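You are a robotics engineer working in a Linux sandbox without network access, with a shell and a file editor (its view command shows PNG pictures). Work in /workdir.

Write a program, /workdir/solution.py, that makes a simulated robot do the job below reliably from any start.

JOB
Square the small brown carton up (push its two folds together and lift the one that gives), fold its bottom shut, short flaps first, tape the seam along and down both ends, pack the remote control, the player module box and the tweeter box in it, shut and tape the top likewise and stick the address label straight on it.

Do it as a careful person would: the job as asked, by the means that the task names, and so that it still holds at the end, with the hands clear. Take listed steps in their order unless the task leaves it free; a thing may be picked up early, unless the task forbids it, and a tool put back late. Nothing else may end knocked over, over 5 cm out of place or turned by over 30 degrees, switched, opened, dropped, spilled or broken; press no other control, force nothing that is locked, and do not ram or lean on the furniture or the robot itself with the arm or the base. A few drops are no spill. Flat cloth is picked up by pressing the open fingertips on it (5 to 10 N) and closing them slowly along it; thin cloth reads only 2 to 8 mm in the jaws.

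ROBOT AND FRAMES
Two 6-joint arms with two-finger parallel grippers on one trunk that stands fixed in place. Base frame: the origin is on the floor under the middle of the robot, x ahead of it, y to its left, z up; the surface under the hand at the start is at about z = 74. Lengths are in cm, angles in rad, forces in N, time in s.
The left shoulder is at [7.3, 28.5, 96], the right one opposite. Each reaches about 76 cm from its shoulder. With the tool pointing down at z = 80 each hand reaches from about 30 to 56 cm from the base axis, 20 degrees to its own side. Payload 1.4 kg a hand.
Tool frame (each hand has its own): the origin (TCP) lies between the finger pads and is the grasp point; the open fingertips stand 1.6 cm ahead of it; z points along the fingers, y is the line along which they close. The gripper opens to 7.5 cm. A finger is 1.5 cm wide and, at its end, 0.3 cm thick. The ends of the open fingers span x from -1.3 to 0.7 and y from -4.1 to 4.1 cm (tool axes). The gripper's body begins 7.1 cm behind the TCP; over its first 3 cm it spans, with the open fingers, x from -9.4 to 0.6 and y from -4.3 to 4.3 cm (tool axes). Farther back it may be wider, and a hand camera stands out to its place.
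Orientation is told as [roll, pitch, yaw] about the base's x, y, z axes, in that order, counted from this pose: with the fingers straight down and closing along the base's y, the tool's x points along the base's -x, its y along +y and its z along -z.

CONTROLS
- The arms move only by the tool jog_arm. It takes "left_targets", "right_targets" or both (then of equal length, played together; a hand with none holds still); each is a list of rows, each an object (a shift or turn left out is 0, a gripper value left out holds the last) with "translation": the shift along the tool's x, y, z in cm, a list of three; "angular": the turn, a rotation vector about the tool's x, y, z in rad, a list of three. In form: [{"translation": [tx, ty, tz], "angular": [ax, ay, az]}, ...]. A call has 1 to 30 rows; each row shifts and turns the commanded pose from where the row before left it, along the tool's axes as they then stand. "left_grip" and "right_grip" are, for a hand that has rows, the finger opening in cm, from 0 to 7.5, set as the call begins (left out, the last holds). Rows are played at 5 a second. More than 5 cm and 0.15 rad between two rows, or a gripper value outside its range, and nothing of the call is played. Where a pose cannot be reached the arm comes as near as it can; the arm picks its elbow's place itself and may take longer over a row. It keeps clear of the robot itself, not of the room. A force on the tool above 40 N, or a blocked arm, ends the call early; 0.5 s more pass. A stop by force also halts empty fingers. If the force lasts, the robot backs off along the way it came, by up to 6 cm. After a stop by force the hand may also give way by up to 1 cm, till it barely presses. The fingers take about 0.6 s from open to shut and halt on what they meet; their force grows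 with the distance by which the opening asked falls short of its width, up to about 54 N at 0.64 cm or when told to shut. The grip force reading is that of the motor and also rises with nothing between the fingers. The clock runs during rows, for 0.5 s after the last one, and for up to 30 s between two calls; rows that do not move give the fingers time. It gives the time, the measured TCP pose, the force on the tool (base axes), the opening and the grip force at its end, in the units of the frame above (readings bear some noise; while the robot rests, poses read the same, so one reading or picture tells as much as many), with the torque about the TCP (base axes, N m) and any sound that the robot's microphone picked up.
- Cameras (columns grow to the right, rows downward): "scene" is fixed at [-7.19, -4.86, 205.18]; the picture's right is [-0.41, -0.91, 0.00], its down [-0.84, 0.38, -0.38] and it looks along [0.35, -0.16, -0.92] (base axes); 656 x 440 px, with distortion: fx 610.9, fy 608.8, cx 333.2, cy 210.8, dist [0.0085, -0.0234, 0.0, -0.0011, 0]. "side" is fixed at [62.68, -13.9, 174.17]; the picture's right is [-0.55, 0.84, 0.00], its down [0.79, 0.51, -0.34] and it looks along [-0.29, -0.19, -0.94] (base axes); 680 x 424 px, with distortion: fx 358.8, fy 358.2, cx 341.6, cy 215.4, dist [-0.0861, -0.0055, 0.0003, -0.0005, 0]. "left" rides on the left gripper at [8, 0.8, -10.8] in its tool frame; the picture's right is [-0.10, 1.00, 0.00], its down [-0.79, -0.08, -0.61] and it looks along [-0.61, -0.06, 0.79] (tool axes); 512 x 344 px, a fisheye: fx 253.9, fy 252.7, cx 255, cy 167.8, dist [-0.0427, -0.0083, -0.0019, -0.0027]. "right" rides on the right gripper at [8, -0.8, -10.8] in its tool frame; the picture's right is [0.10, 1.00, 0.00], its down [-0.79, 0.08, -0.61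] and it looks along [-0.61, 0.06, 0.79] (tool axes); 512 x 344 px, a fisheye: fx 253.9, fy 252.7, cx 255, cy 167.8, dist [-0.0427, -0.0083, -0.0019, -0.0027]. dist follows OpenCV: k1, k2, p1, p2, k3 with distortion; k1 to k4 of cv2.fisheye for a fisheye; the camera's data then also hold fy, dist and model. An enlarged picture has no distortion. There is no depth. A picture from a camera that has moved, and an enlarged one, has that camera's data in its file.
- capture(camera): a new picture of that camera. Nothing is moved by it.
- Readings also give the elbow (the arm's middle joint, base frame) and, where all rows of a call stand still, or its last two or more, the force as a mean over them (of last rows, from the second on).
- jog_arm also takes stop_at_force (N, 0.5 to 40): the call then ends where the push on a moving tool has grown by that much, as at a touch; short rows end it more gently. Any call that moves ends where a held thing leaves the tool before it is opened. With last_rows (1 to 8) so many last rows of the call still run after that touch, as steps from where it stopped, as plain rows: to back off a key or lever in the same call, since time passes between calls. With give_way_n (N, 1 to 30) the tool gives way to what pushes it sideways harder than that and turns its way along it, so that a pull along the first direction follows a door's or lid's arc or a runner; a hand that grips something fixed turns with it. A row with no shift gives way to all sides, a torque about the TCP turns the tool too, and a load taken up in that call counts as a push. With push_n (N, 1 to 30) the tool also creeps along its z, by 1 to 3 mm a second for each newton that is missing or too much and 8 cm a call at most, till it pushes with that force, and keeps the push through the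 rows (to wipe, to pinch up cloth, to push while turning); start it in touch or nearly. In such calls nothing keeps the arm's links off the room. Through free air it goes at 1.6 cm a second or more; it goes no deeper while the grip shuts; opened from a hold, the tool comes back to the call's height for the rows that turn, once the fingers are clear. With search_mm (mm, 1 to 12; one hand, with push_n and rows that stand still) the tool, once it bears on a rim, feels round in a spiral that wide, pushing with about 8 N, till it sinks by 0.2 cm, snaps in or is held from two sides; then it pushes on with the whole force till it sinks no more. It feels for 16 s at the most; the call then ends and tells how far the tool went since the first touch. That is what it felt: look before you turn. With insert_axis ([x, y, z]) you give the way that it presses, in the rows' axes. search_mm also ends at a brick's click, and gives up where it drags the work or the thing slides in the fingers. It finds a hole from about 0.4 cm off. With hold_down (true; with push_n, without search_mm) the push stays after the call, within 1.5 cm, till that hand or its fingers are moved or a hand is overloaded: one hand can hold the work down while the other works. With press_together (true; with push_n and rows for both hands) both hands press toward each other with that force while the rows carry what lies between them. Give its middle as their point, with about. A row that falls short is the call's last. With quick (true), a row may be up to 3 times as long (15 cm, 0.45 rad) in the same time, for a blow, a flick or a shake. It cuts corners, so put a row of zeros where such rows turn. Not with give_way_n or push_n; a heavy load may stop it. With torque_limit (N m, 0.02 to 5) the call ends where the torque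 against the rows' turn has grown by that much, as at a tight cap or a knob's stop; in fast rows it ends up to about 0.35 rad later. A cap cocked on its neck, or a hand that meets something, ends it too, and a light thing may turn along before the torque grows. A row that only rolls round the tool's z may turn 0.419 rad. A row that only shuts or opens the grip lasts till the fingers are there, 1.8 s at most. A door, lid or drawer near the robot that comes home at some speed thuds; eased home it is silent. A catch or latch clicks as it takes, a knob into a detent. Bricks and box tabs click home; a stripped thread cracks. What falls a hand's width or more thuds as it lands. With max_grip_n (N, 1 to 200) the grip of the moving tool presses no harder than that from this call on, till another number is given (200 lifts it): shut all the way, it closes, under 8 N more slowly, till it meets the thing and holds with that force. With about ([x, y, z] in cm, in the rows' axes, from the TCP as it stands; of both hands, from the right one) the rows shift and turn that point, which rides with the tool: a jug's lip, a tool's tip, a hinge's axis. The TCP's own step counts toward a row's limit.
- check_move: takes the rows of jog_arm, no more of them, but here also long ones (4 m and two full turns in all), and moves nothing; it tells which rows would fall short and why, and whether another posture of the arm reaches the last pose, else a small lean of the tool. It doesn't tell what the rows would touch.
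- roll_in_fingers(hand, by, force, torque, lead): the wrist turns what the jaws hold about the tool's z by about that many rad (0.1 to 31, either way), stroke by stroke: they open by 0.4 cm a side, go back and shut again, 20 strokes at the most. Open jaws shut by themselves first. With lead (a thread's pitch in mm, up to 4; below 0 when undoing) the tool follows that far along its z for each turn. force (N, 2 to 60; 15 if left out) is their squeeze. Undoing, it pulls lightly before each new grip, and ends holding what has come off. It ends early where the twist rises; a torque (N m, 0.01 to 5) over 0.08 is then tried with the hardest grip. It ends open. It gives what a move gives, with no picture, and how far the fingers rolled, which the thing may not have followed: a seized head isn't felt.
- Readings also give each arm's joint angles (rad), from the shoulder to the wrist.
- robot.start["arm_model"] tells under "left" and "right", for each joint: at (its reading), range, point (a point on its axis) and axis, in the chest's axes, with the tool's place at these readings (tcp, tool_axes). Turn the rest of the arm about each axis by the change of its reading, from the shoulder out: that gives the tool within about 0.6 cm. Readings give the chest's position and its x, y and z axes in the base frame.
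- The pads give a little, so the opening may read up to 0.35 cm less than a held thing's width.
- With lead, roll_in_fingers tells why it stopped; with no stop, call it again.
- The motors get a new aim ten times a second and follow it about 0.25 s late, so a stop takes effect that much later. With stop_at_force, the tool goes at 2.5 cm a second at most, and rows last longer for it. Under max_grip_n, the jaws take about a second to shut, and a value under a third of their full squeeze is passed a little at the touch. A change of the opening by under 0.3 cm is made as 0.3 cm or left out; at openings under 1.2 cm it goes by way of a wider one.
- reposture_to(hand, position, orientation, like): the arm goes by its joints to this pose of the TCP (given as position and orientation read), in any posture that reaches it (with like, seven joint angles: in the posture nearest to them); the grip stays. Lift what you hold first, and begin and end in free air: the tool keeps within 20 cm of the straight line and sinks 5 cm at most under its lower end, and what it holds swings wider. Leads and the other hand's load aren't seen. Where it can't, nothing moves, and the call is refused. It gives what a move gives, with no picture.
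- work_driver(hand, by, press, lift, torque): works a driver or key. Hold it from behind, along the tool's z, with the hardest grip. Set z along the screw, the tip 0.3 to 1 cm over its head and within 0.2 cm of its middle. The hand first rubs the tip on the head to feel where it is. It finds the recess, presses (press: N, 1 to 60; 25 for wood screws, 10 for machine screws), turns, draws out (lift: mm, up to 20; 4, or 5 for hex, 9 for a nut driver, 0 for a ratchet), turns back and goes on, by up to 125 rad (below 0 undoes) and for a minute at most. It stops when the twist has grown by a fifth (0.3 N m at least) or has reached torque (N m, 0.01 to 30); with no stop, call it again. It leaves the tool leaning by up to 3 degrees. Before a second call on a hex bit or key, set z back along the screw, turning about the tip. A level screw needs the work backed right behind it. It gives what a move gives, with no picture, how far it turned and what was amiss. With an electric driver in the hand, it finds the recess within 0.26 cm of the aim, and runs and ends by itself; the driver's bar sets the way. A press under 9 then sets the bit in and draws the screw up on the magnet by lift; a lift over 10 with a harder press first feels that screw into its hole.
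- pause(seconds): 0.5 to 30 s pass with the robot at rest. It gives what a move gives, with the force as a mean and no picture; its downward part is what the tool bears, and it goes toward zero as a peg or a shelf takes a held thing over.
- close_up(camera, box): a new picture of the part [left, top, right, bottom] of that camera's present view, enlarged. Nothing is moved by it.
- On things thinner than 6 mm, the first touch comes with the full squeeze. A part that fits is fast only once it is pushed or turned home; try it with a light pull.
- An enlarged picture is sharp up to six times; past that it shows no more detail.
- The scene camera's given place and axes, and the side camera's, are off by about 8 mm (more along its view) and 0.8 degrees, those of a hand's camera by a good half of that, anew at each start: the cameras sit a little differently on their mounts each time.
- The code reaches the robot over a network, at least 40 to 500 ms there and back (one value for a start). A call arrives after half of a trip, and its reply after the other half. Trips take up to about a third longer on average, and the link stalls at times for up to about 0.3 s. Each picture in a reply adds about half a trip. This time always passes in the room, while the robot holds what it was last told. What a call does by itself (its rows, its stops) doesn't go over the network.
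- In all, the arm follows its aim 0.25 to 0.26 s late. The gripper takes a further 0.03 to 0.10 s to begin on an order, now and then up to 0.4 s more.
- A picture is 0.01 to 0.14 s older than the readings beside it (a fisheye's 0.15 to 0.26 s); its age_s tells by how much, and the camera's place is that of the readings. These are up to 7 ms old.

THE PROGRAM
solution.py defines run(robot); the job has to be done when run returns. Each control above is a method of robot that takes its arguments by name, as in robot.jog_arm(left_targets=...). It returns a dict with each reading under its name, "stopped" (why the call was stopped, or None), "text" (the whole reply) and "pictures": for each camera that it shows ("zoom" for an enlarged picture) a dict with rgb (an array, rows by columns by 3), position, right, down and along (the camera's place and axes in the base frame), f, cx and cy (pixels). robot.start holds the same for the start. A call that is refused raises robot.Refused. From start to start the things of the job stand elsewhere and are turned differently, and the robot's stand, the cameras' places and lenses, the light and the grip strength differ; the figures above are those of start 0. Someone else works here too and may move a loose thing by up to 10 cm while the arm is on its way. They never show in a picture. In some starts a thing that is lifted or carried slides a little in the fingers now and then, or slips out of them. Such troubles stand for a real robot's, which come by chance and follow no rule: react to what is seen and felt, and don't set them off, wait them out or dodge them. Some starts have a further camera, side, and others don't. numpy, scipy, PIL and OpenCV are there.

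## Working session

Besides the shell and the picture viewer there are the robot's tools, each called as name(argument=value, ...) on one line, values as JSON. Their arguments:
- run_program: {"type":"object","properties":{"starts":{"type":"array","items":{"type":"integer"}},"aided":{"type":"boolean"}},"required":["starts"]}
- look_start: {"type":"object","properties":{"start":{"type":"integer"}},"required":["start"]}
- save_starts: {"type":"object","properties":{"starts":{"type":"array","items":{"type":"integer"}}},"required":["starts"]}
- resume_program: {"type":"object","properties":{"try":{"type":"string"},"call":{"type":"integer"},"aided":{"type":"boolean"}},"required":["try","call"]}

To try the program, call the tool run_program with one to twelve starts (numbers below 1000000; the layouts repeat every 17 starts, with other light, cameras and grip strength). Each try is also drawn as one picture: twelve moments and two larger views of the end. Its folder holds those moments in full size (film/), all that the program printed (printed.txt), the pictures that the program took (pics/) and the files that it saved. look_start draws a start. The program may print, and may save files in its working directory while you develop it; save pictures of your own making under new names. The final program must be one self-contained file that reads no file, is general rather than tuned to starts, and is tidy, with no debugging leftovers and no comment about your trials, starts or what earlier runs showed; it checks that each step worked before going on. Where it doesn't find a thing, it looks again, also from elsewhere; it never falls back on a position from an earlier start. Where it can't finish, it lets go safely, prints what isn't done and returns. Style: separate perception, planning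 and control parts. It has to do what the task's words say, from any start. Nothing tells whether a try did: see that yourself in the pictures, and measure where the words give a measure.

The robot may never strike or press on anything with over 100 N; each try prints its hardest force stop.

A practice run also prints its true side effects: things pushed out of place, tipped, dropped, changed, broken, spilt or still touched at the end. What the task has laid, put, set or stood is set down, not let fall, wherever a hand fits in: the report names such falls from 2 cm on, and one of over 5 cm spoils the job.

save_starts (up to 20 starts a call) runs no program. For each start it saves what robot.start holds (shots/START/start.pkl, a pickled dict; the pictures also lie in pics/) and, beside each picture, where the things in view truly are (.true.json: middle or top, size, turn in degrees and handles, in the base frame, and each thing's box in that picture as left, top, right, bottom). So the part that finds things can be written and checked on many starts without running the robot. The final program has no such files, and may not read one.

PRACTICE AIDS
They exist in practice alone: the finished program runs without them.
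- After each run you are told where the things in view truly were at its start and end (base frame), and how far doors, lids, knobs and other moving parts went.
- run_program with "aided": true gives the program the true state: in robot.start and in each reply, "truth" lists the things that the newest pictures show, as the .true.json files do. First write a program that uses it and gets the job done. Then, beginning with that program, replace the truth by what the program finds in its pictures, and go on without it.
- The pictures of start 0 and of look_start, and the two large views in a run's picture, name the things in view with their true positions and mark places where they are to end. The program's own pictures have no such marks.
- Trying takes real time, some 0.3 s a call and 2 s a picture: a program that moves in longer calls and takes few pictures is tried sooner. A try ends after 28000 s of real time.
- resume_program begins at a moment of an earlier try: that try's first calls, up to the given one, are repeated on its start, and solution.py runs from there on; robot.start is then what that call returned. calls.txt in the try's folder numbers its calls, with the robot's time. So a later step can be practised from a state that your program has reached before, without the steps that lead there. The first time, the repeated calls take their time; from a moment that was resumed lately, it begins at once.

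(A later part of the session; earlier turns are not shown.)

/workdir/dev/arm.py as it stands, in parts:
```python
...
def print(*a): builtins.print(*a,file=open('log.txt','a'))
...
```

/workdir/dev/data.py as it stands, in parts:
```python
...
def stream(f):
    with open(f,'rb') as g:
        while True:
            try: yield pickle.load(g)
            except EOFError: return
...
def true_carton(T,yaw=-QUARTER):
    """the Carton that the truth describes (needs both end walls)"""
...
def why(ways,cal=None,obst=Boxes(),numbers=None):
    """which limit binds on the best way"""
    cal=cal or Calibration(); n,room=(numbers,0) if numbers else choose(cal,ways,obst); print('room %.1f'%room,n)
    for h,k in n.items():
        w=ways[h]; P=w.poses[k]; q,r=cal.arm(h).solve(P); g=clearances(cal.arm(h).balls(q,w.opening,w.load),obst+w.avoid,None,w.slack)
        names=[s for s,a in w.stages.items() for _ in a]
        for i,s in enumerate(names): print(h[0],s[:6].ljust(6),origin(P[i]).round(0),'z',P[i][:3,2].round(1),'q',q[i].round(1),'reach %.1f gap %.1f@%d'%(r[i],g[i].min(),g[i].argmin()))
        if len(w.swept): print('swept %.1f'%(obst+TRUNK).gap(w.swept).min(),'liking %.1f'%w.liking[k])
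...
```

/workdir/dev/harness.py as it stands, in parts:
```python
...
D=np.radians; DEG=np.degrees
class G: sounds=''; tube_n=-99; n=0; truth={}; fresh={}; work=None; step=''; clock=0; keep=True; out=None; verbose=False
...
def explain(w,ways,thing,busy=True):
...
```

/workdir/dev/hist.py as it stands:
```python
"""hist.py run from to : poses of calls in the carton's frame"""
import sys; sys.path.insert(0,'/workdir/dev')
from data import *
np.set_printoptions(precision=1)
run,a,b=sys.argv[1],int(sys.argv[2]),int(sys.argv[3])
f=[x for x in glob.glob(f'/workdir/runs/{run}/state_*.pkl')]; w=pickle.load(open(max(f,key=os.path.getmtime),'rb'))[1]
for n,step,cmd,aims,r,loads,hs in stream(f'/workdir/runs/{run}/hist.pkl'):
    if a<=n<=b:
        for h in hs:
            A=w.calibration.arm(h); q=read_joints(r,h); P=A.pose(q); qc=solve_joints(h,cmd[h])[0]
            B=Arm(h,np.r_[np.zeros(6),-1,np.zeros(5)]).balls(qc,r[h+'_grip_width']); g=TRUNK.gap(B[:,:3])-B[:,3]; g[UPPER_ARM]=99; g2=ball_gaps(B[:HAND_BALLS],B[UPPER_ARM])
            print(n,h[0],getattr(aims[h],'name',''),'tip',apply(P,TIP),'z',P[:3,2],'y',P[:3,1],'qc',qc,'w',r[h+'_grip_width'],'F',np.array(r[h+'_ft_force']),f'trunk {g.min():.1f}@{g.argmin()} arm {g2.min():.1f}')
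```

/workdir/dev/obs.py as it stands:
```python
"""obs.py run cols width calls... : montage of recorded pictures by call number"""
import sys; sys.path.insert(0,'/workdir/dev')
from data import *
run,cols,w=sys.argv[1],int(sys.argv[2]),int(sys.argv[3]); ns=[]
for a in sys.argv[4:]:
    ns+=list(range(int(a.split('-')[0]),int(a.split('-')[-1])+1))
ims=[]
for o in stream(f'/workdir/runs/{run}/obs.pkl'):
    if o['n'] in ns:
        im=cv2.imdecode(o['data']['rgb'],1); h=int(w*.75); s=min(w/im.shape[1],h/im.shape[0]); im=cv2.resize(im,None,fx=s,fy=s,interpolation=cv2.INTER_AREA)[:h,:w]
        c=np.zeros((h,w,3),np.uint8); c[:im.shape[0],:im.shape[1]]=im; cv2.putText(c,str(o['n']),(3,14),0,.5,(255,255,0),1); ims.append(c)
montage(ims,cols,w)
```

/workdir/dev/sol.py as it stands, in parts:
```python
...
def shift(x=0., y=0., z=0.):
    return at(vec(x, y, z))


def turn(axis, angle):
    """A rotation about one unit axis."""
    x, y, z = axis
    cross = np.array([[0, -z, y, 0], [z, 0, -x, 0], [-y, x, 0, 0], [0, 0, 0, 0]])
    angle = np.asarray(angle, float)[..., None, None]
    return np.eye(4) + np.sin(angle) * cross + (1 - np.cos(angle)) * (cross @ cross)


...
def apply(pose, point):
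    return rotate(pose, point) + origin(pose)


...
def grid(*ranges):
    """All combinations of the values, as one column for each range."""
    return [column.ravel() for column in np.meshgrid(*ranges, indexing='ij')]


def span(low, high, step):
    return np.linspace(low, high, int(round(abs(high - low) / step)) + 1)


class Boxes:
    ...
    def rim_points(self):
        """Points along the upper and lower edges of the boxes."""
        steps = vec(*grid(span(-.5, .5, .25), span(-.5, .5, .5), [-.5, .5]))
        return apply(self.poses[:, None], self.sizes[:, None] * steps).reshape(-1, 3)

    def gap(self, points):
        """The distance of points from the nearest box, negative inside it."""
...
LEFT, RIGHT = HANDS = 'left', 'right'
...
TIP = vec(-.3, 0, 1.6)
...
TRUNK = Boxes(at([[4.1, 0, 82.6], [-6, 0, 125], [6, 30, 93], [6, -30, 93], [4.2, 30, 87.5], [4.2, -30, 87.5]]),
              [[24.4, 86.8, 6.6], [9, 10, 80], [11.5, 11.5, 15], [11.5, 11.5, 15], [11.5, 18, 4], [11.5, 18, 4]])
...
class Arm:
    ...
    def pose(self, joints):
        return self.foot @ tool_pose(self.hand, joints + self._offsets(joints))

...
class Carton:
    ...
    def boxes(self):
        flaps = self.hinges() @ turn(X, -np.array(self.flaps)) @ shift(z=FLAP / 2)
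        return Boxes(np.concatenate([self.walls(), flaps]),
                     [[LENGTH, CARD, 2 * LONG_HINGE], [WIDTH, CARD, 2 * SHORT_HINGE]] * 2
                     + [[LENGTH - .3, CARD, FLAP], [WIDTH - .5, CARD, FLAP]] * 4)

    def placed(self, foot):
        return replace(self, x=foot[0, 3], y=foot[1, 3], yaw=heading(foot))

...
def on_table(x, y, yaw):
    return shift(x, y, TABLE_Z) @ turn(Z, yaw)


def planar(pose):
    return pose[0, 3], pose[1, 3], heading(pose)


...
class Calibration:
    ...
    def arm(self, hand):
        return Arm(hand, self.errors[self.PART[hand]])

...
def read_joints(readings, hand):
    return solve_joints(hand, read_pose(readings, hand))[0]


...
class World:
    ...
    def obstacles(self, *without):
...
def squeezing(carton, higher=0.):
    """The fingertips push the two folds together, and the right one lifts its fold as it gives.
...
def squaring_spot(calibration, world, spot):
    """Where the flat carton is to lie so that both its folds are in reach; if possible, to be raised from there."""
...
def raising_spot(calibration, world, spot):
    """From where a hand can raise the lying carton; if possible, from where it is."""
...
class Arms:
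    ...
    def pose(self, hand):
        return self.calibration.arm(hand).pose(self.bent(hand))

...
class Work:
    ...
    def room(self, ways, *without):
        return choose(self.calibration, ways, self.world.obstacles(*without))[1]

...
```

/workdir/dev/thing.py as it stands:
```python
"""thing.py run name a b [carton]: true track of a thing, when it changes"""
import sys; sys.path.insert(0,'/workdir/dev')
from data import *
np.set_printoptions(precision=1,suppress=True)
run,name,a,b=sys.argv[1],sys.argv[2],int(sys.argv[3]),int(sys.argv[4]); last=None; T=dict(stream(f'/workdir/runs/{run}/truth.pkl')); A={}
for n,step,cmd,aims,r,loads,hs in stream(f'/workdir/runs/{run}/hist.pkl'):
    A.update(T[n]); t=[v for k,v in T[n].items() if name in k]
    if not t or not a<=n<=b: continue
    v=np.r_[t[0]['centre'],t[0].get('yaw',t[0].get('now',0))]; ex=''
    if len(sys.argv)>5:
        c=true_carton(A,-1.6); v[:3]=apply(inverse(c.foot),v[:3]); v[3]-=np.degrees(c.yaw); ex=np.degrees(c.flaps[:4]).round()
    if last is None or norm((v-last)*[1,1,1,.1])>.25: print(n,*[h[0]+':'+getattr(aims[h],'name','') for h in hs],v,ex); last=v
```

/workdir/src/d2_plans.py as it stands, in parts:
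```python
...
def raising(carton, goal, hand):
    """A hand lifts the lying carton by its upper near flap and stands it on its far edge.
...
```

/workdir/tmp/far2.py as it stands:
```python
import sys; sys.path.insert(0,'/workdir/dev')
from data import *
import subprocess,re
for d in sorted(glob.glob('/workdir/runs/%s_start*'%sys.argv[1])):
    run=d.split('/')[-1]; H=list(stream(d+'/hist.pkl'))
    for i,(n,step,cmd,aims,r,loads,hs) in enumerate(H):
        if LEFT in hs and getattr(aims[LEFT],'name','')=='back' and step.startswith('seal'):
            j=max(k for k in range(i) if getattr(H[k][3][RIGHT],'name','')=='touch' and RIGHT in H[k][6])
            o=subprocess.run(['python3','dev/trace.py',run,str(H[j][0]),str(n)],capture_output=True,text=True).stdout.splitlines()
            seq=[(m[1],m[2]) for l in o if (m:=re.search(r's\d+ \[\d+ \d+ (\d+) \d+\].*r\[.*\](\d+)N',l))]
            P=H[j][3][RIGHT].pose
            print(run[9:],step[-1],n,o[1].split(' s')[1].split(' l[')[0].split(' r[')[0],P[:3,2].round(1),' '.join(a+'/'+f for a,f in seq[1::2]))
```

```bash
cd /workdir && sed -i "s/if LEFT in hs and getattr/if len(hs)==2 and getattr/; s/o\[1\].split(' s')\[1\]/o[1].split(' s')[-1]/" tmp/far2.py; python3 tmp/far2.py 071 | cut -c1-130 | grep -v "^6 3"
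```

```text
1 1 233 89 [59 87 1 88] [ 0.1  0.4 -0.9] 15/5 21/6 58/7 84/7
1 3 809 801 touch ? [ 0.   0.5 -0.8] 
10 1 222 91 [59 88 2 87] [ 0.2  0.5 -0.8] 23/5 29/5 39/6 44/9 44/11 47/12
10 3 776 758 touch ? [ 0.1  0.4 -0.9] 
11 1 224 89 [59 87 1 88] [ 0.1  0.5 -0.9] 16/5 18/6 40/7 59/7
11 3 764 750 touch ? [-0.1  0.5 -0.8] 
12 1 210 90 [60 88 2 87] [ 0.1  0.6 -0.8] 21/5 36/6 45/7 46/10 47/12
12 3 765 748 touch ? [ 0.1  0.6 -0.8] 
12 3 812 91 [62 88 23 87] [-0.1  0.6 -0.8] 37/4 53/4 59/7 60/9
17 1 272 89 [60 87 2 88] [ 0.2  0.5 -0.9] 18/5 20/7 64/8 90/8
17 3 1211 1195 touch ? [-0.   0.5 -0.8] 
31 1 283 88 [59 87 2 88] [ 0.2  0.2 -1. ] 19/5 34/6 59/7 59/8 60/10
31 3 782 765 touch ? [ 0.   0.5 -0.8] 
4 1 228 87 [60 86 2 89] [ 0.2  0.5 -0.8] 24/5 39/6 48/8 49/12 51/12
4 3 758 741 touch ? [ 0.2  0.6 -0.8] 
5 1 237 92 [60 88 3 87] [ 0.1  0.5 -0.8] 24/5 41/6 69/7
5 3 754 735 touch ? [ 0.1  0.3 -1. ] 
6 1 222 90 [59 88 2 88] [ 0.1  0.6 -0.8] 20/5 37/6 44/7 46/12
```

```bash
cd /workdir && cat > tmp/far3.py <<'E'
import sys; sys.path.insert(0,'/workdir/dev')
from data import *
np.set_printoptions(precision=1,suppress=True,floatmode='fixed')
for run,a,b in [x.split(':') for x in sys.argv[1:]]:
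    last=None; print(run); S={}
    for n,T in stream(f'/workdir/runs/071_start{run}/truth.pkl'):
        S.update(T)
        if int(a)<=n<=int(b):
            c=true_carton(S,-1.6); v=np.degrees([c.shear,*c.flaps[:4]])
            if last is None or abs(v-last).max()>.8: print(n,v,end='; ')
            last=v
    print()
E
python3 tmp/far3.py 10:203:222 10:250:285 31:266:300 1:220:245
```

```text
10
204 [90.9 58.7 88.1  1.5 86.9]; 205 [91.0 58.9 88.1 20.2 86.9]; 206 [90.9 59.2 88.1 23.4 86.9]; 207 [91.0 59.5 88.1 26.9 86.9]; 208 [90.9 60.1 88.1 29.0 87.0]; 209 [90.9 60.7 88.1 36.8 87.1]; 210 [90.8 60.7 88.1 39.3 87.1]; 212 [90.6 61.1 88.0 41.0 87.3]; 213 [90.2 61.3 87.8 43.8 87.5]; 218 [89.6 64.0 87.7 46.8 88.0]; 222 [89.3 33.0 84.2 24.5 85.6]; 
10
250 [89.4 51.8 87.1 50.2 87.3]; 251 [89.5 51.9 87.4 54.4 87.2]; 252 [89.5 51.8 88.0 62.3 87.5]; 253 [89.5 51.8 88.3 67.2 87.9]; 254 [89.5 49.1 89.3 83.3 89.2]; 255 [89.5 41.4 90.0 90.3 90.0]; 256 [89.5 36.1 90.0 90.3 90.0]; 263 [89.5 57.9 90.0 90.3 90.0]; 264 [89.5 69.4 90.0 90.3 90.0]; 265 [89.5 75.5 90.0 90.3 90.0]; 266 [89.5 90.1 90.0 90.3 90.0]; 
31
268 [88.3 59.2 86.6  2.2 88.4]; 269 [88.2 59.8 86.6 16.4 88.5]; 270 [88.1 60.2 86.6 19.4 88.6]; 271 [88.1 60.6 86.6 23.0 88.6]; 272 [88.3 61.2 87.0 33.5 88.5]; 273 [88.4 61.4 87.4 40.9 88.5]; 274 [88.4 61.4 88.4 59.2 88.5]; 283 [88.3 33.8 87.1 33.1 87.1]; 295 [88.8 55.1 87.0 40.7 88.0]; 296 [88.9 53.2 87.7 53.1 87.8]; 297 [88.9 52.9 88.0 56.8 87.7]; 298 [88.9 51.1 88.3 63.0 87.6]; 299 [88.9 49.3 88.8 72.6 88.2]; 300 [88.9 47.8 89.3 83.6 89.1]; 
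1
224 [89.1 59.0 87.0  1.3 88.0]; 225 [89.0 59.7 87.0 13.4 88.1]; 226 [89.0 60.1 87.1 14.6 88.1]; 227 [88.9 60.7 87.1 16.6 88.2]; 228 [88.9 60.9 87.1 20.7 88.2]; 229 [88.9 61.1 87.1 42.0 88.2]; 230 [89.0 61.4 88.0 57.5 88.2]; 231 [89.0 61.4 88.6 68.5 88.2]; 232 [89.0 61.4 89.3 83.9 89.2]; 233 [89.3 32.6 86.4 40.2 85.6]; 245 [89.9 48.6 86.6 48.7 86.6]; 
```

```bash
cd /workdir && egrep "^(4[7-9][0-9]|5[0-9][0-9]) " runs/071_start1/log.txt | egrep "siding|held|TROU" | cut -c1-100; python3 dev/hist.py 071_start1 483 496 | cut -c1-130; python3 dev/near.py 071_start1 488 489 490; python3 dev/thing.py 071_start1 remote 100 520; grep -n "^def goods_grip" -A16 src/d2_plans.py | cut -d- -f2-;  python3 dev/obs.py 071_start1 3 500 489 490 491 492 493 >/dev/null
```

```text
482 siding remo r [66 -23] [39 -36] 0s
550 TROUBLE the remote control cannot be picked up pack:3088 set_aside:2679 pick_up:2661
567 siding remo r [66 -23] [39 -36] 0s
581 held remo [-0.1 -0] 5.00 [0.2 -0.1 -0.1]
483 l  tip [ 48.6   0.2 101.9] z [ 0.4 -0.4 -0.8] y [0.9 0.2 0.4] qc [-0.8  0.8  0.8  0.8  0.3  0.8] w 4.5 F [ 7.7 -5.1  4.8] trun
483 r  tip [ 61.7 -20.7  82.5] z [ 0.4 -0.  -0.9] y [0.4 0.9 0.2] qc [-0.3 -0.7  2.1  1.5 -0.6 -2. ] w 6.55 F [-9.9 -1.6  0.2] tru
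488 r lower tip [ 62.9 -21.9  75.5] z [ 0.4 -0.1 -0.9] y [0.4 0.9 0.1] qc [0.2 1.  1.  0.7 0.1 0.6] w 6.53 F [-7.2 -1.8  5.3] trun
493 r ready tip [ 61.  -21.5  80.5] z [ 0.4 -0.1 -0.9] y [0.4 0.9 0.1] qc [0.1 1.1 1.  0.6 0.1 0.5] w 6.55 F [ 0.1  0.3 -1.2] trun
488 r lower table:f1 0.9 carton:c30 1.7 leafle:f15 -0.5 leafle:h16 1.0 label:f6 0.3 remote:f0 0.3 other@39 15.7 q [0.1 1.1 1.  0.6 0.1 0.5]
102 l:press r:press [ 65.8 -23.   74.9  62. ] 
414:def goods_grip(name, yaw=0., tilt=0., lean=0., short=0.):
    """The tool's pose, in the frame of a thing's foot, that holds it across its width, so far short of its middle."""
    return turn(Z, yaw) @ touch(vec(-short, 0, max(GOODS[name][0][2] - 1.9, .2) + 2 * abs(lean)), Z, posture(0, tilt, lean), TIP * Z)


def taking(name, liking, grips, **later):
    return Ways(min(GOODS[name][0][1] + 2.4, WIDE_OPEN), liking, slack=np.minimum(FINGER_SLACK, 2) + .5,
                ready=[raised(grips, 3) @ shift(z=-4)], lower=[grips], lift=[raised(grips, 4) @ shift(z=-2)], **later)


def packing_grip(name, yaw=0.):
    """A grip near one end and with the camera raised, in which the hand fits into the carton."""
    return goods_grip(name, yaw, -.3, short=max(GOODS[name][0][0] / 2 - 3.5, .8))


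def grasping(place, hand, name):
    """The hand takes a thing to pack it."""
```

View /workdir/tmp/a.png

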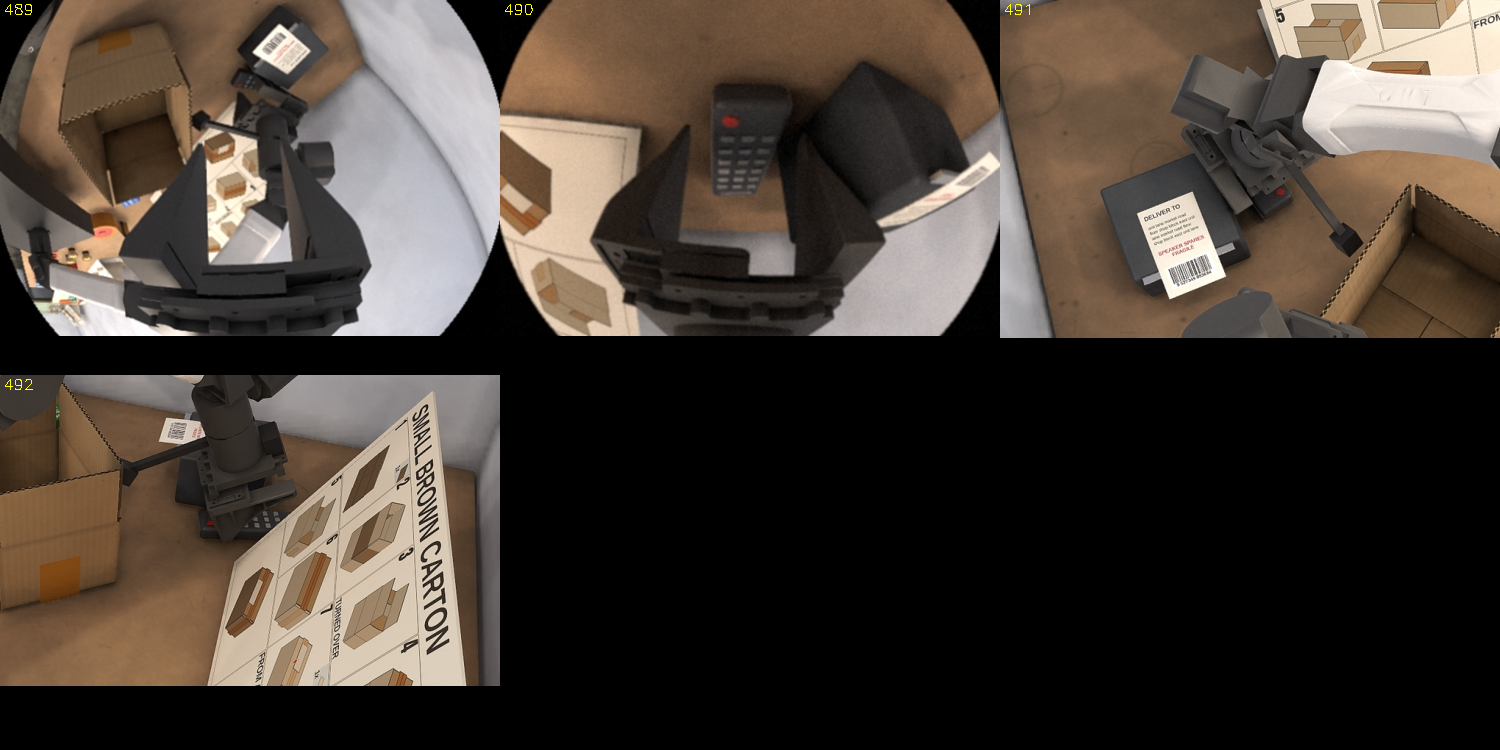

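```bash
cd /workdir && cat > tmp/x.py <<'E'
import sys; sys.path.insert(0,'/workdir/dev')
from harness import *
from data import *
G.out=sys.stdout
for d in sorted(glob.glob('/workdir/runs/071_start*')):
    n,w,t=pickle.load(open(f'{d}/state_square.pkl','rb')); G.work=w
    n0,w0,_=pickle.load(open(f'{d}/state_room.pkl','rb'))
    g=squaring_spot(w0.calibration,w0.world,w.spot)
    h=[x for x in stream(d+'/hist.pkl') if getattr(x[3][RIGHT],'name','')=='drag' and RIGHT in x[6]]
    m=[(apply(w.calibration.arm(k).pose(read_joints(h[-1][4],k)),TIP)-apply(h[-1][3][k].pose,TIP))[:2] for k in h[-1][6]]
    print(d[-2:],len(h),(np.array(planar(w.world.carton.foot))-planar(g))*[1,1,57.3],*m,*['%.1f'%w.room(squeezing(c),'carton') for c in (w.world.carton.placed(g),w.world.carton)],explain(w,squeezing(w.world.carton),'carton',False))
E
python3 tmp/x.py; sed -n 66,135p src/d1_planning.py
```

```text
t1 1 [-1.2  0.3 -6. ] [-1.2  0.3] [-2.4  0.1] 1.8 1.8 r:obst:lower1@22
10 1 [-1.4 -1.1 -3.8] [-1.4 -1.1] [-2.1 -1. ] 2.3 2.7 l:obst:lower1@24
11 1 [-1.8 -0.2 -6.3] [-1.3 -0.2] [-3.6 -0.7] 1.8 1.8 r:self:lower1@30
12 1 [ 6.1  9.5 26.9] [ 0.9 -0.7] [ 0.6 -0.9] 0.8 1.5 r:obst:lower1@19
15 2 [-0.6 -1.2 -2.8] [-0.1 -1.4] [-1.  -1.1] -0.0 -1.1 r:obst:lower1@32
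16 1 [-1.3 -2.  -3.7] [-1.  -0.6] [-1.8 -1.5] 1.8 2.6 l:obst:lower1@10
17 1 [-2.1 -0.5  1.2] [-2.2 -0.5] [-3.  -0.7] 1.0 1.1 l:obst:lower1@24
31 5 [-1.  -0.2 -6.8] [ 0.1 -0.4] [-2.5  0.1] 1.1 1.1 l:obst:lower1@10
t4 2 [-1.1 -1.3 -2.6] [-0.8 -1.3] [-1.7 -1. ] 1.8 2.3 l:obst:lower1@18
t5 1 [-1.7 -1.2 -1.3] [-0. -0.] [-2.3 -1.2] 1.6 0.8 r:self:lower1@30
t6 2 [ 1.3 -0.1 -0.7] [ 0.7 -0.5] [ 1.3 -0.4] 1.8 1.8 l:obst:lower1@18
t8 1 [-0.8 -1.3 -1.5] [-0.9 -0.6] [-1.3 -0.7] 0.9 -1.5 r:self:pinch4@30

def leeway(gaps):
    """The room that a gap amounts to where the robot keeps clear of itself by its own reckoning."""
    return 3 * (gaps - .6)


def arm_gaps(some, others, slack):
    """For each of an arm's balls, the room to those of the other arm."""
    gaps = ball_gaps(some, others)
    gaps[..., :len(slack)] += slack
    return np.minimum(gaps, leeway(ball_gaps(some[..., 4:], others[..., 4:])))


def clearances(balls, obstacles, others=None, slack=NO_SLACK, avoid=Boxes()):
    """How far each ball of an arm stays from the table, the robot, the thing that it works on, the obstacles and other balls."""
    centres, reckoned, eased = balls[..., :3], balls[..., :UPPER_ARM.start, 4:], np.pad(slack, (0, balls.shape[-2] - len(slack)))
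    gaps = np.minimum((avoid + TRUNK + TABLE).gap(centres) + eased, obstacles.gap(centres) + np.minimum(eased, .7)) - balls[..., 3]
    gaps[..., UPPER_ARM] += [0, 3, 9]
    if others is not None:
        gaps = np.minimum(gaps, arm_gaps(balls, others, slack))
    loose = np.r_[:HAND_BALLS, UPPER_ARM.stop:balls.shape[-2]]
    for part, room in ((loose, ball_gaps(balls[..., loose, :], balls[..., UPPER_ARM, :]) + 1),
                       (slice(HAND_BALLS), leeway(ball_gaps(reckoned[..., :HAND_BALLS, :], balls[..., UPPER_ARM, 4:]))),
                       (slice(UPPER_ARM.start), leeway(TRUNK.gap(reckoned[..., :3]) - reckoned[..., 3]))):
        gaps[..., part] = np.minimum(gaps[..., part], room)
    return gaps


def rate(arm, ways, obstacles, others):
    """The ways within reach, best first: their numbers, their least room and the arm's balls."""
    joints, room = arm.solve(ways.poses)
    room = np.minimum(room.min(1), (obstacles + TRUNK).gap(ways.swept).min(initial=AMPLE))
    numbers = np.argsort(-worth(room) - ways.liking)[:np.clip(np.sum(room > -.5), 10, 300)]
    lead = (1 + FLEX) * deflection(arm.hand, joints[numbers], ways.wrenches[numbers])
    balls = arm.balls(joints[numbers], ways.opening, ways.load, lead)
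    room = np.minimum(room[numbers], clearances(balls, obstacles, others, ways.slack, ways.avoid).min((1, 2)))
    order = np.argsort(-worth(room) - ways.liking[numbers])[:16]
    return numbers[order], room[order], balls[order]


def worth(room):
    """Room is worth the more the scarcer it is."""
    return room + 4 * np.minimum(room, .7)


def choose(calibration, ways, obstacles, others=None):
    """The number of the best way for each hand, and the least room that these leave."""
    rated = {hand: rate(calibration.arm(hand), options, obstacles, others) for hand, options in ways.items()}
    if len(rated) == 1:
        (hand, (numbers, room, _)), = rated.items()
        return {hand: numbers[0]}, room[0]
    (left, left_room, left_balls), (right, right_room, right_balls) = rated[LEFT], rated[RIGHT]
    gaps = arm_gaps(left_balls[:, None], right_balls[None], np.minimum(FINGER_SLACK, 1.5))
    room = np.minimum(np.minimum(left_room[:, None], right_room), gaps.min((2, 3)) - .5)
    i, j = peak(worth(room) + ways[LEFT].liking[left, None] + ways[RIGHT].liking[right])
    return {LEFT: left[i], RIGHT: right[j]}, room[i, j]


def stride(first, last):
    """About how far an arm's parts move between two sets of joint angles."""
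    return norm((last - first) * JOINT_LEVERS)


def detours(arm, first, last):
    """Joint angles to pass through where the straight way is blocked."""
    ends = arm.pose(np.array([first, last]))
    up, back = grid([0, 4, 9, 15, 22], [0, 5, 10])
    raised, room = arm.solve((shift(z=up) @ ends[:, None] @ shift(z=-back)).reshape(-1, 4, 4))
    chance = np.random.default_rng(0)
    between = first + chance.random((110, 1)) * (last - first)
```

```bash
cd /workdir && python3 dev/tube.py 071_start15 140 200 | cut -c1-130; grep -n "^def swerving" -A42 src/d2_plans.py | cut -d- -f2-; python3 dev/obs.py 071_start15 4 400 154 161 173 185 197 198 >/dev/null
```

```text
140 lower [30.5 -11.7 3.7] y-98 r0 p-1 s28  l[32.9 5.6 0.5]w0.0 r[28.1 -26.4 7.2]w4.5
141 push [31.5 -4.9 7.3] y-97 r0 p0 s93  l[32.8 4.9 0.5]w0.0 r[30.1 -12.7 13.9]w4.5
142 clear [31.6 -3.9 7.2] y-97 r0 p0 s101  l[33.7 12.4 13.4]w0.0 r[30.4 -11.2 13.5]w4.6
143 bend [32.4 0.2 5.3] y-97 r0 p1 s135  l[33.6 12.4 13.4]w0.0 r[31.4 -4.4 10.0]w4.5
144 leave [31.6 -5.5 7.4] y-97 r0 p0 s88  l[33.6 12.4 13.4]w0.0 r[29.6 -16.8 17.1]w4.5
151  [31.6 -5.5 7.4] y-97 r0 p0 s87  l[33.3 7.1 8.5]w0.0 r[29.8 -18.5 8.4]w0.0
156 pinch [31.6 -5.5 7.4] y-97 r0 p0 s87  l[32.7 4.8 8.4]w0.0 r[29.7 -16.1 8.3]w0.0
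157 slide [32.2 -11.4 7.5] y-103 r1 p0 s79  l[34.1 -1.6 8.5]w0.0 r[29.4 -21.9 8.4]w0.0
158 leave [32.1 -11.3 7.2] y-103 r0 p-0 s79  l[34.8 1.1 8.1]w0.0 r[29.0 -24.2 8.4]w0.0
163  [32.1 -11.3 7.2] y-103 r0 p-0 s79  l[34.8 1.2 8.2]w0.0 r[29.1 -24.3 8.2]w0.0
168 pinch [32.1 -11.1 7.2] y-103 r0 p-0 s79  l[34.3 -1.0 8.4]w0.0 r[29.5 -22.0 8.2]w0.0
169 slide [31.6 -14.6 7.3] y-102 r1 p1 s69  l[34.5 -5.6 8.9]w0.0 r[29.4 -25.9 8.4]w0.0
170 leave [31.4 -14.6 7.0] y-102 r0 p-0 s71  l[35.8 -3.0 7.9]w0.0 r[28.5 -28.1 8.3]w0.0
175  [31.4 -14.6 7.0] y-102 r0 p-0 s71  l[33.8 -1.9 7.9]w0.0 r[28.8 -27.5 8.1]w0.0
180 pinch [31.6 -14.2 7.0] y-102 r0 p-0 s72  l[33.2 -4.4 8.3]w0.0 r[29.1 -25.6 8.0]w0.0
181 slide [31.4 -17.1 8.4] y-100 r1 p10 s48  l[33.5 -8.9 9.4]w0.0 r[29.4 -27.2 8.6]w0.0
182 leave [31.2 -16.7 6.8] y-100 r0 p-0 s66  l[35.2 -5.0 7.7]w0.0 r[28.6 -30.5 8.1]w0.0
187  [31.2 -16.7 6.8] y-100 r0 p-0 s66  l[33.1 -4.1 7.7]w0.0 r[29.1 -30.0 7.8]w0.0
192 pinch [31.3 -16.1 7.0] y-100 r0 p-0 s70  l[32.7 -6.2 8.2]w0.0 r[29.3 -27.7 7.8]w0.0
193 slide [29.8 -20.9 8.1] y-96 r0 p11 s44  l[30.4 -10.2 5.5]w0.0 r[28.6 -32.5 8.5]w0.0
194 leave [29.6 -20.6 6.5] y-98 r0 p-1 s61  l[38.5 -11.8 7.9]w0.0 r[27.7 -35.8 7.8]w0.0
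199  [29.6 -20.6 6.5] y-98 r0 p-1 s61  l[38.6 -11.6 7.8]w0.0
200  [29.6 -20.6 6.5] y-98 r0 p-1 s61  r[27.7 -36.0 7.8]w0.0
161:def swerving(carton, goal, obstacles):
    """Poses of the carton's foot on its way to a goal. They leave the straight way where that passes close to something."""
    feet, obstacles = blend(carton.foot, goal, span(0, 1, 1 / 6)), obstacles + TRUNK
    x, y, yaw = grid(span(-3, 3, 1), span(-3, 3, 1), span(-.3, .3, .15))
    for foot in feet[1:-1]:
        rim = passing(carton.boxes().rim_points(), carton.foot, [foot])
        if obstacles.gap(rim).min() < 1.2:
            others = foot @ shift(x, y) @ turn(Z, yaw)
            gaps = obstacles.gap(passing(rim[obstacles.gap(rim) < 8], foot, [others])).min(1)
            foot[:] = others[np.argmax(np.minimum(gaps, 1.5) - .15 * np.hypot(x, y) - 2 * abs(yaw))]
    return feet


def sliding(carton, goal, quarters, obstacles=Boxes()):
    """Between two fingertips, on the walls so many quarter turns from its ends, the carton is slid and turned."""
    feet = swerving(carton, goal, obstacles)
    reach = (WIDTH if quarters % 2 else LENGTH) / 2 + CARD
    frames = feet @ shift(z=carton.height + 1) @ turn(Z, quarters * QUARTER)
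    swept = passing(carton.boxes().rim_points(), carton.foot, feet[1:])
    tilt, lean, swivel = grid(span(-.8, .8, .27), [.25, .5], span(-1.6, 1.6, .4))
    ways = {}
    for hand, side in SIDE.items():
        on, off = clasp(side, reach, tilt, lean, swivel), clasp(side, reach + 2.2, tilt, lean, swivel)
        fingers = place_balls(frames[0] @ on, np.vstack([FINGER_BALLS[3:], GRIPPER_BALLS]))
        crowded = np.maximum(.8 + fingers[..., 3] - carton.boxes().gap(fingers[..., :3]), 0).max(1)
        ways[hand] = Ways(0, 2 * lean - abs(tilt) - .4 * abs(swivel) - 5 * crowded, swept=swept,
                          ready=[frames[0] @ off], pinch=[frames[0] @ on],
                          slide=[pushing(frame @ on, rotate(frame, -4.5 * side * X)) for frame in frames],
                          leave=[frames[-1] @ on, frames[-1] @ off])
    return ways


def on_flap(carton, flap, angle, postures, place, force=0., point=TIP):
    """A fingertip on a flap at this angle. Its place is along the hinge, off the flap's face, and up the flap."""
    face = carton.hinges()[flap] @ turn(X, -angle)
    normal = rotate(face, -Y)
    pose = touch(apply(face, place * [1, -1, 1]) + CARD / 2 * normal, normal, attitude(carton.foot) @ postures, point)
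    return pushing(pose, -force * normal, point)


def spreading(carton, flaps):
    """From inside, a fingertip of each hand bends one of two opposite flaps outward, so far that it springs back upright."""
    yaw, tilt, lean = grid(span(-.8, .8, .4), span(-.3, .6, .15), [0, .3, .6])
```

View /workdir/tmp/a.png

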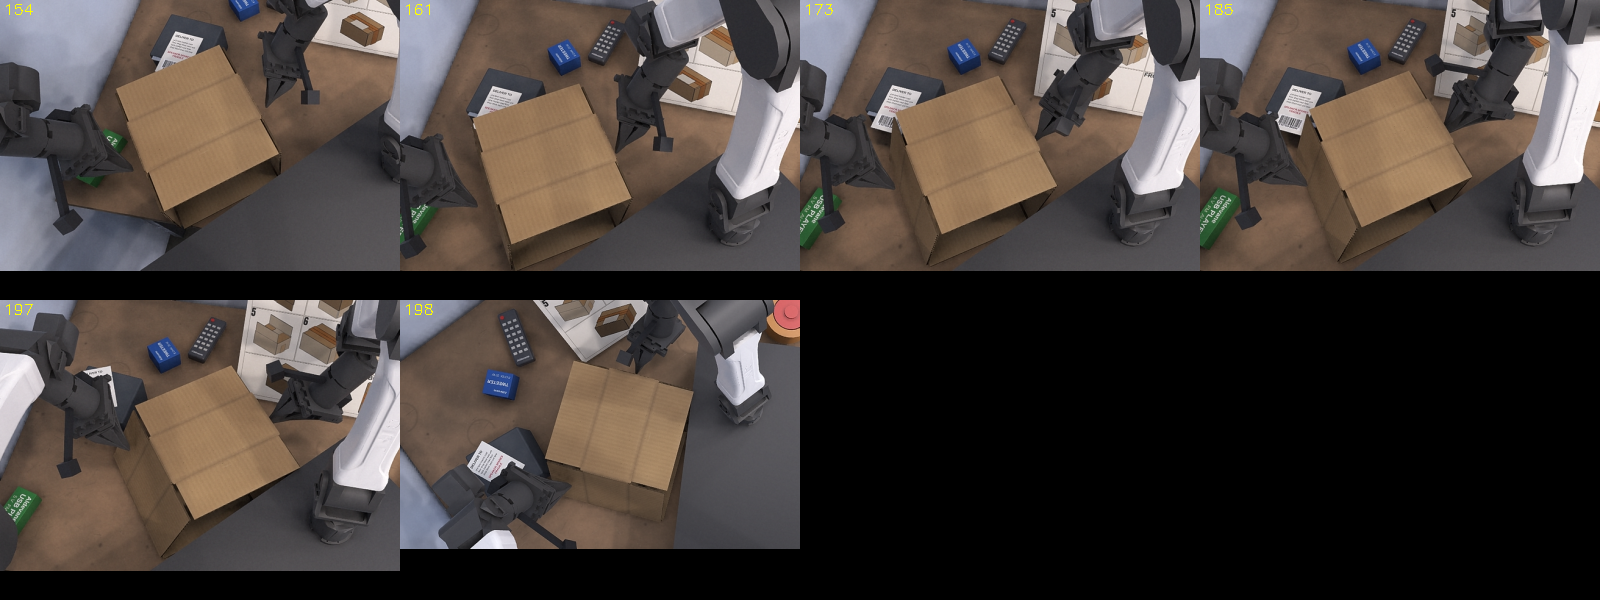

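```bash
cd /workdir && grep -n "^def raising(" -A22 src/d2_plans.py | cut -d- -f2- | tail -18; cat > tmp/x.py <<'E'
import sys; sys.path.insert(0,'/workdir/dev')
from harness import *
from data import *
G.out=sys.stdout
n,w,t=pickle.load(open('/workdir/runs/071_start15/state_up1.pkl','rb')); G.work=w
c=w.world.carton; P=lambda p:(np.array(planar(p))*[1,1,57.3]).round()
print(P(c.foot),P(raising_spot(w.calibration,w.world,w.spot)),P(w.spot),P(w.bed))
for foot in [c.foot]+[on_table(x,y,D(a)) for x,y,a in ((30,-5,-90),(30,-10,-90),(30,-15,-90),(30,-20,-90),(31,-22,-100),(31,-24,-110),(31,0,-100),(31,0,-90),(32,2,-80))]:
    best=[]
    for g in foot@turn(Z,(G_:=grid(span(-12,6,6),span(-3,6,3),span(-.4,.4,.2)))[2])@shift(G_[0],G_[1]):
        for h in HANDS: best.append((w.room(raising(c.placed(foot),g,h),'carton'),h,g))
    r,h,g=max(best,key=lambda b:b[0]); print(P(foot),round(r,1),h,P(g),explain(w,raising(c.placed(foot),g,h),'carton',False),'gap %.1f'%(w.world.obstacles('carton')+TRUNK).gap(c.placed(foot).boxes().rim_points()).min())
E
python3 tmp/x.py
```

```text
    short, side = np.array([.3, .15, 0]), SIDE[hand]
    on_edge, *tipped = goal @ shift(y=-WIDTH / 2) @ turn(X, short - QUARTER) @ shift(0, -carton.rolled().height, WIDTH / 2)
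    middles = [*turning_over(carton, goal @ shift(y=-5), [.1, .35, .55], [4.5, 4.5, 3.5]), raised(on_edge, 2.2), on_edge]
    along, slant, slope = grid(span(0, 6, 1), span(.45, 1.05, .15), [.1, .2, .3])

    def grip(middle, pitch=0.):
        pose = inverse(carton.middle) @ flap_grip(carton, FAR, side * along, -side * slant) @ turn(Z, np.pi * (side > 0))
        return middle @ at(origin(pose)) @ turn(X, pitch) @ attitude(pose)

    first, settled = grip(carton.middle, -slope), [grip(*tip) for tip in zip(tipped, short[0] - short[1:])]
    ready = at(rotate(carton.foot, vec(0, -4.5, .7))) @ first
    body = place_balls(grip(carton.middle), np.vstack([GRIPPER_BALLS + [0, 0, 0, 1] * (GRIPPER_BALLS[:, :1] > 0), FINGER_BALLS[4:]]))
    crowded = np.maximum(.8 + body[..., 3] - carton.boxes().without(4 + FAR).gap(body[..., :3]), 0).max(1)
    return {hand: Ways(5.5, -.1 * along - 5 * slope - slant - 8 * crowded,
                       swept=passing(carton.boxes().rim_points(), carton.middle, middles), ready=[ready], reach=[first],
                       swing=[grip(middle) for middle in middles], settle=settled, leave=[raised(settled[-1] @ shift(z=-3), 5)])}


[ 32.  -6. -97.] [  33.  -24. -115.] [ 34. -24. -85.] [  34.  -24. -114.]
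[ 32.  -6. -97.] -3.9 left [ 30.   7. -97.] l:self:reach1@11 gap 1.1
[ 30.  -5. -90.] -5.5 left [  32.    7. -113.] l:self:reach1@9 gap 1.3
[ 30. -10. -90.] -5.2 left [  32.    2. -113.] l:self:reach1@9 gap 2.3
[ 30. -15. -90.] -4.9 left [  32.   -3. -113.] l:self:reach1@9 gap 2.3
[ 30. -20. -90.] -4.7 left [  32.   -8. -113.] l:self:reach1@9 gap 2.3
[  31.  -22. -100.] -3.1 left [  35.  -10. -123.] l:self:reach1@11 gap -0.1
[  31.  -24. -110.] -2.4 left [ 39. -13. -99.] l:self:reach1@11 gap 0.4
[  31.    0. -100.] -4.7 left [  30.   12. -100.] l:self:reach1@9 gap -0.6
[ 31.   0. -90.] -5.1 left [ 28.  12. -90.] l:self:reach1@9 gap -0.6
[ 32.   2. -80.] -4.5 left [ 27.  13. -80.] l:self:reach1@9 gap -0.6
```

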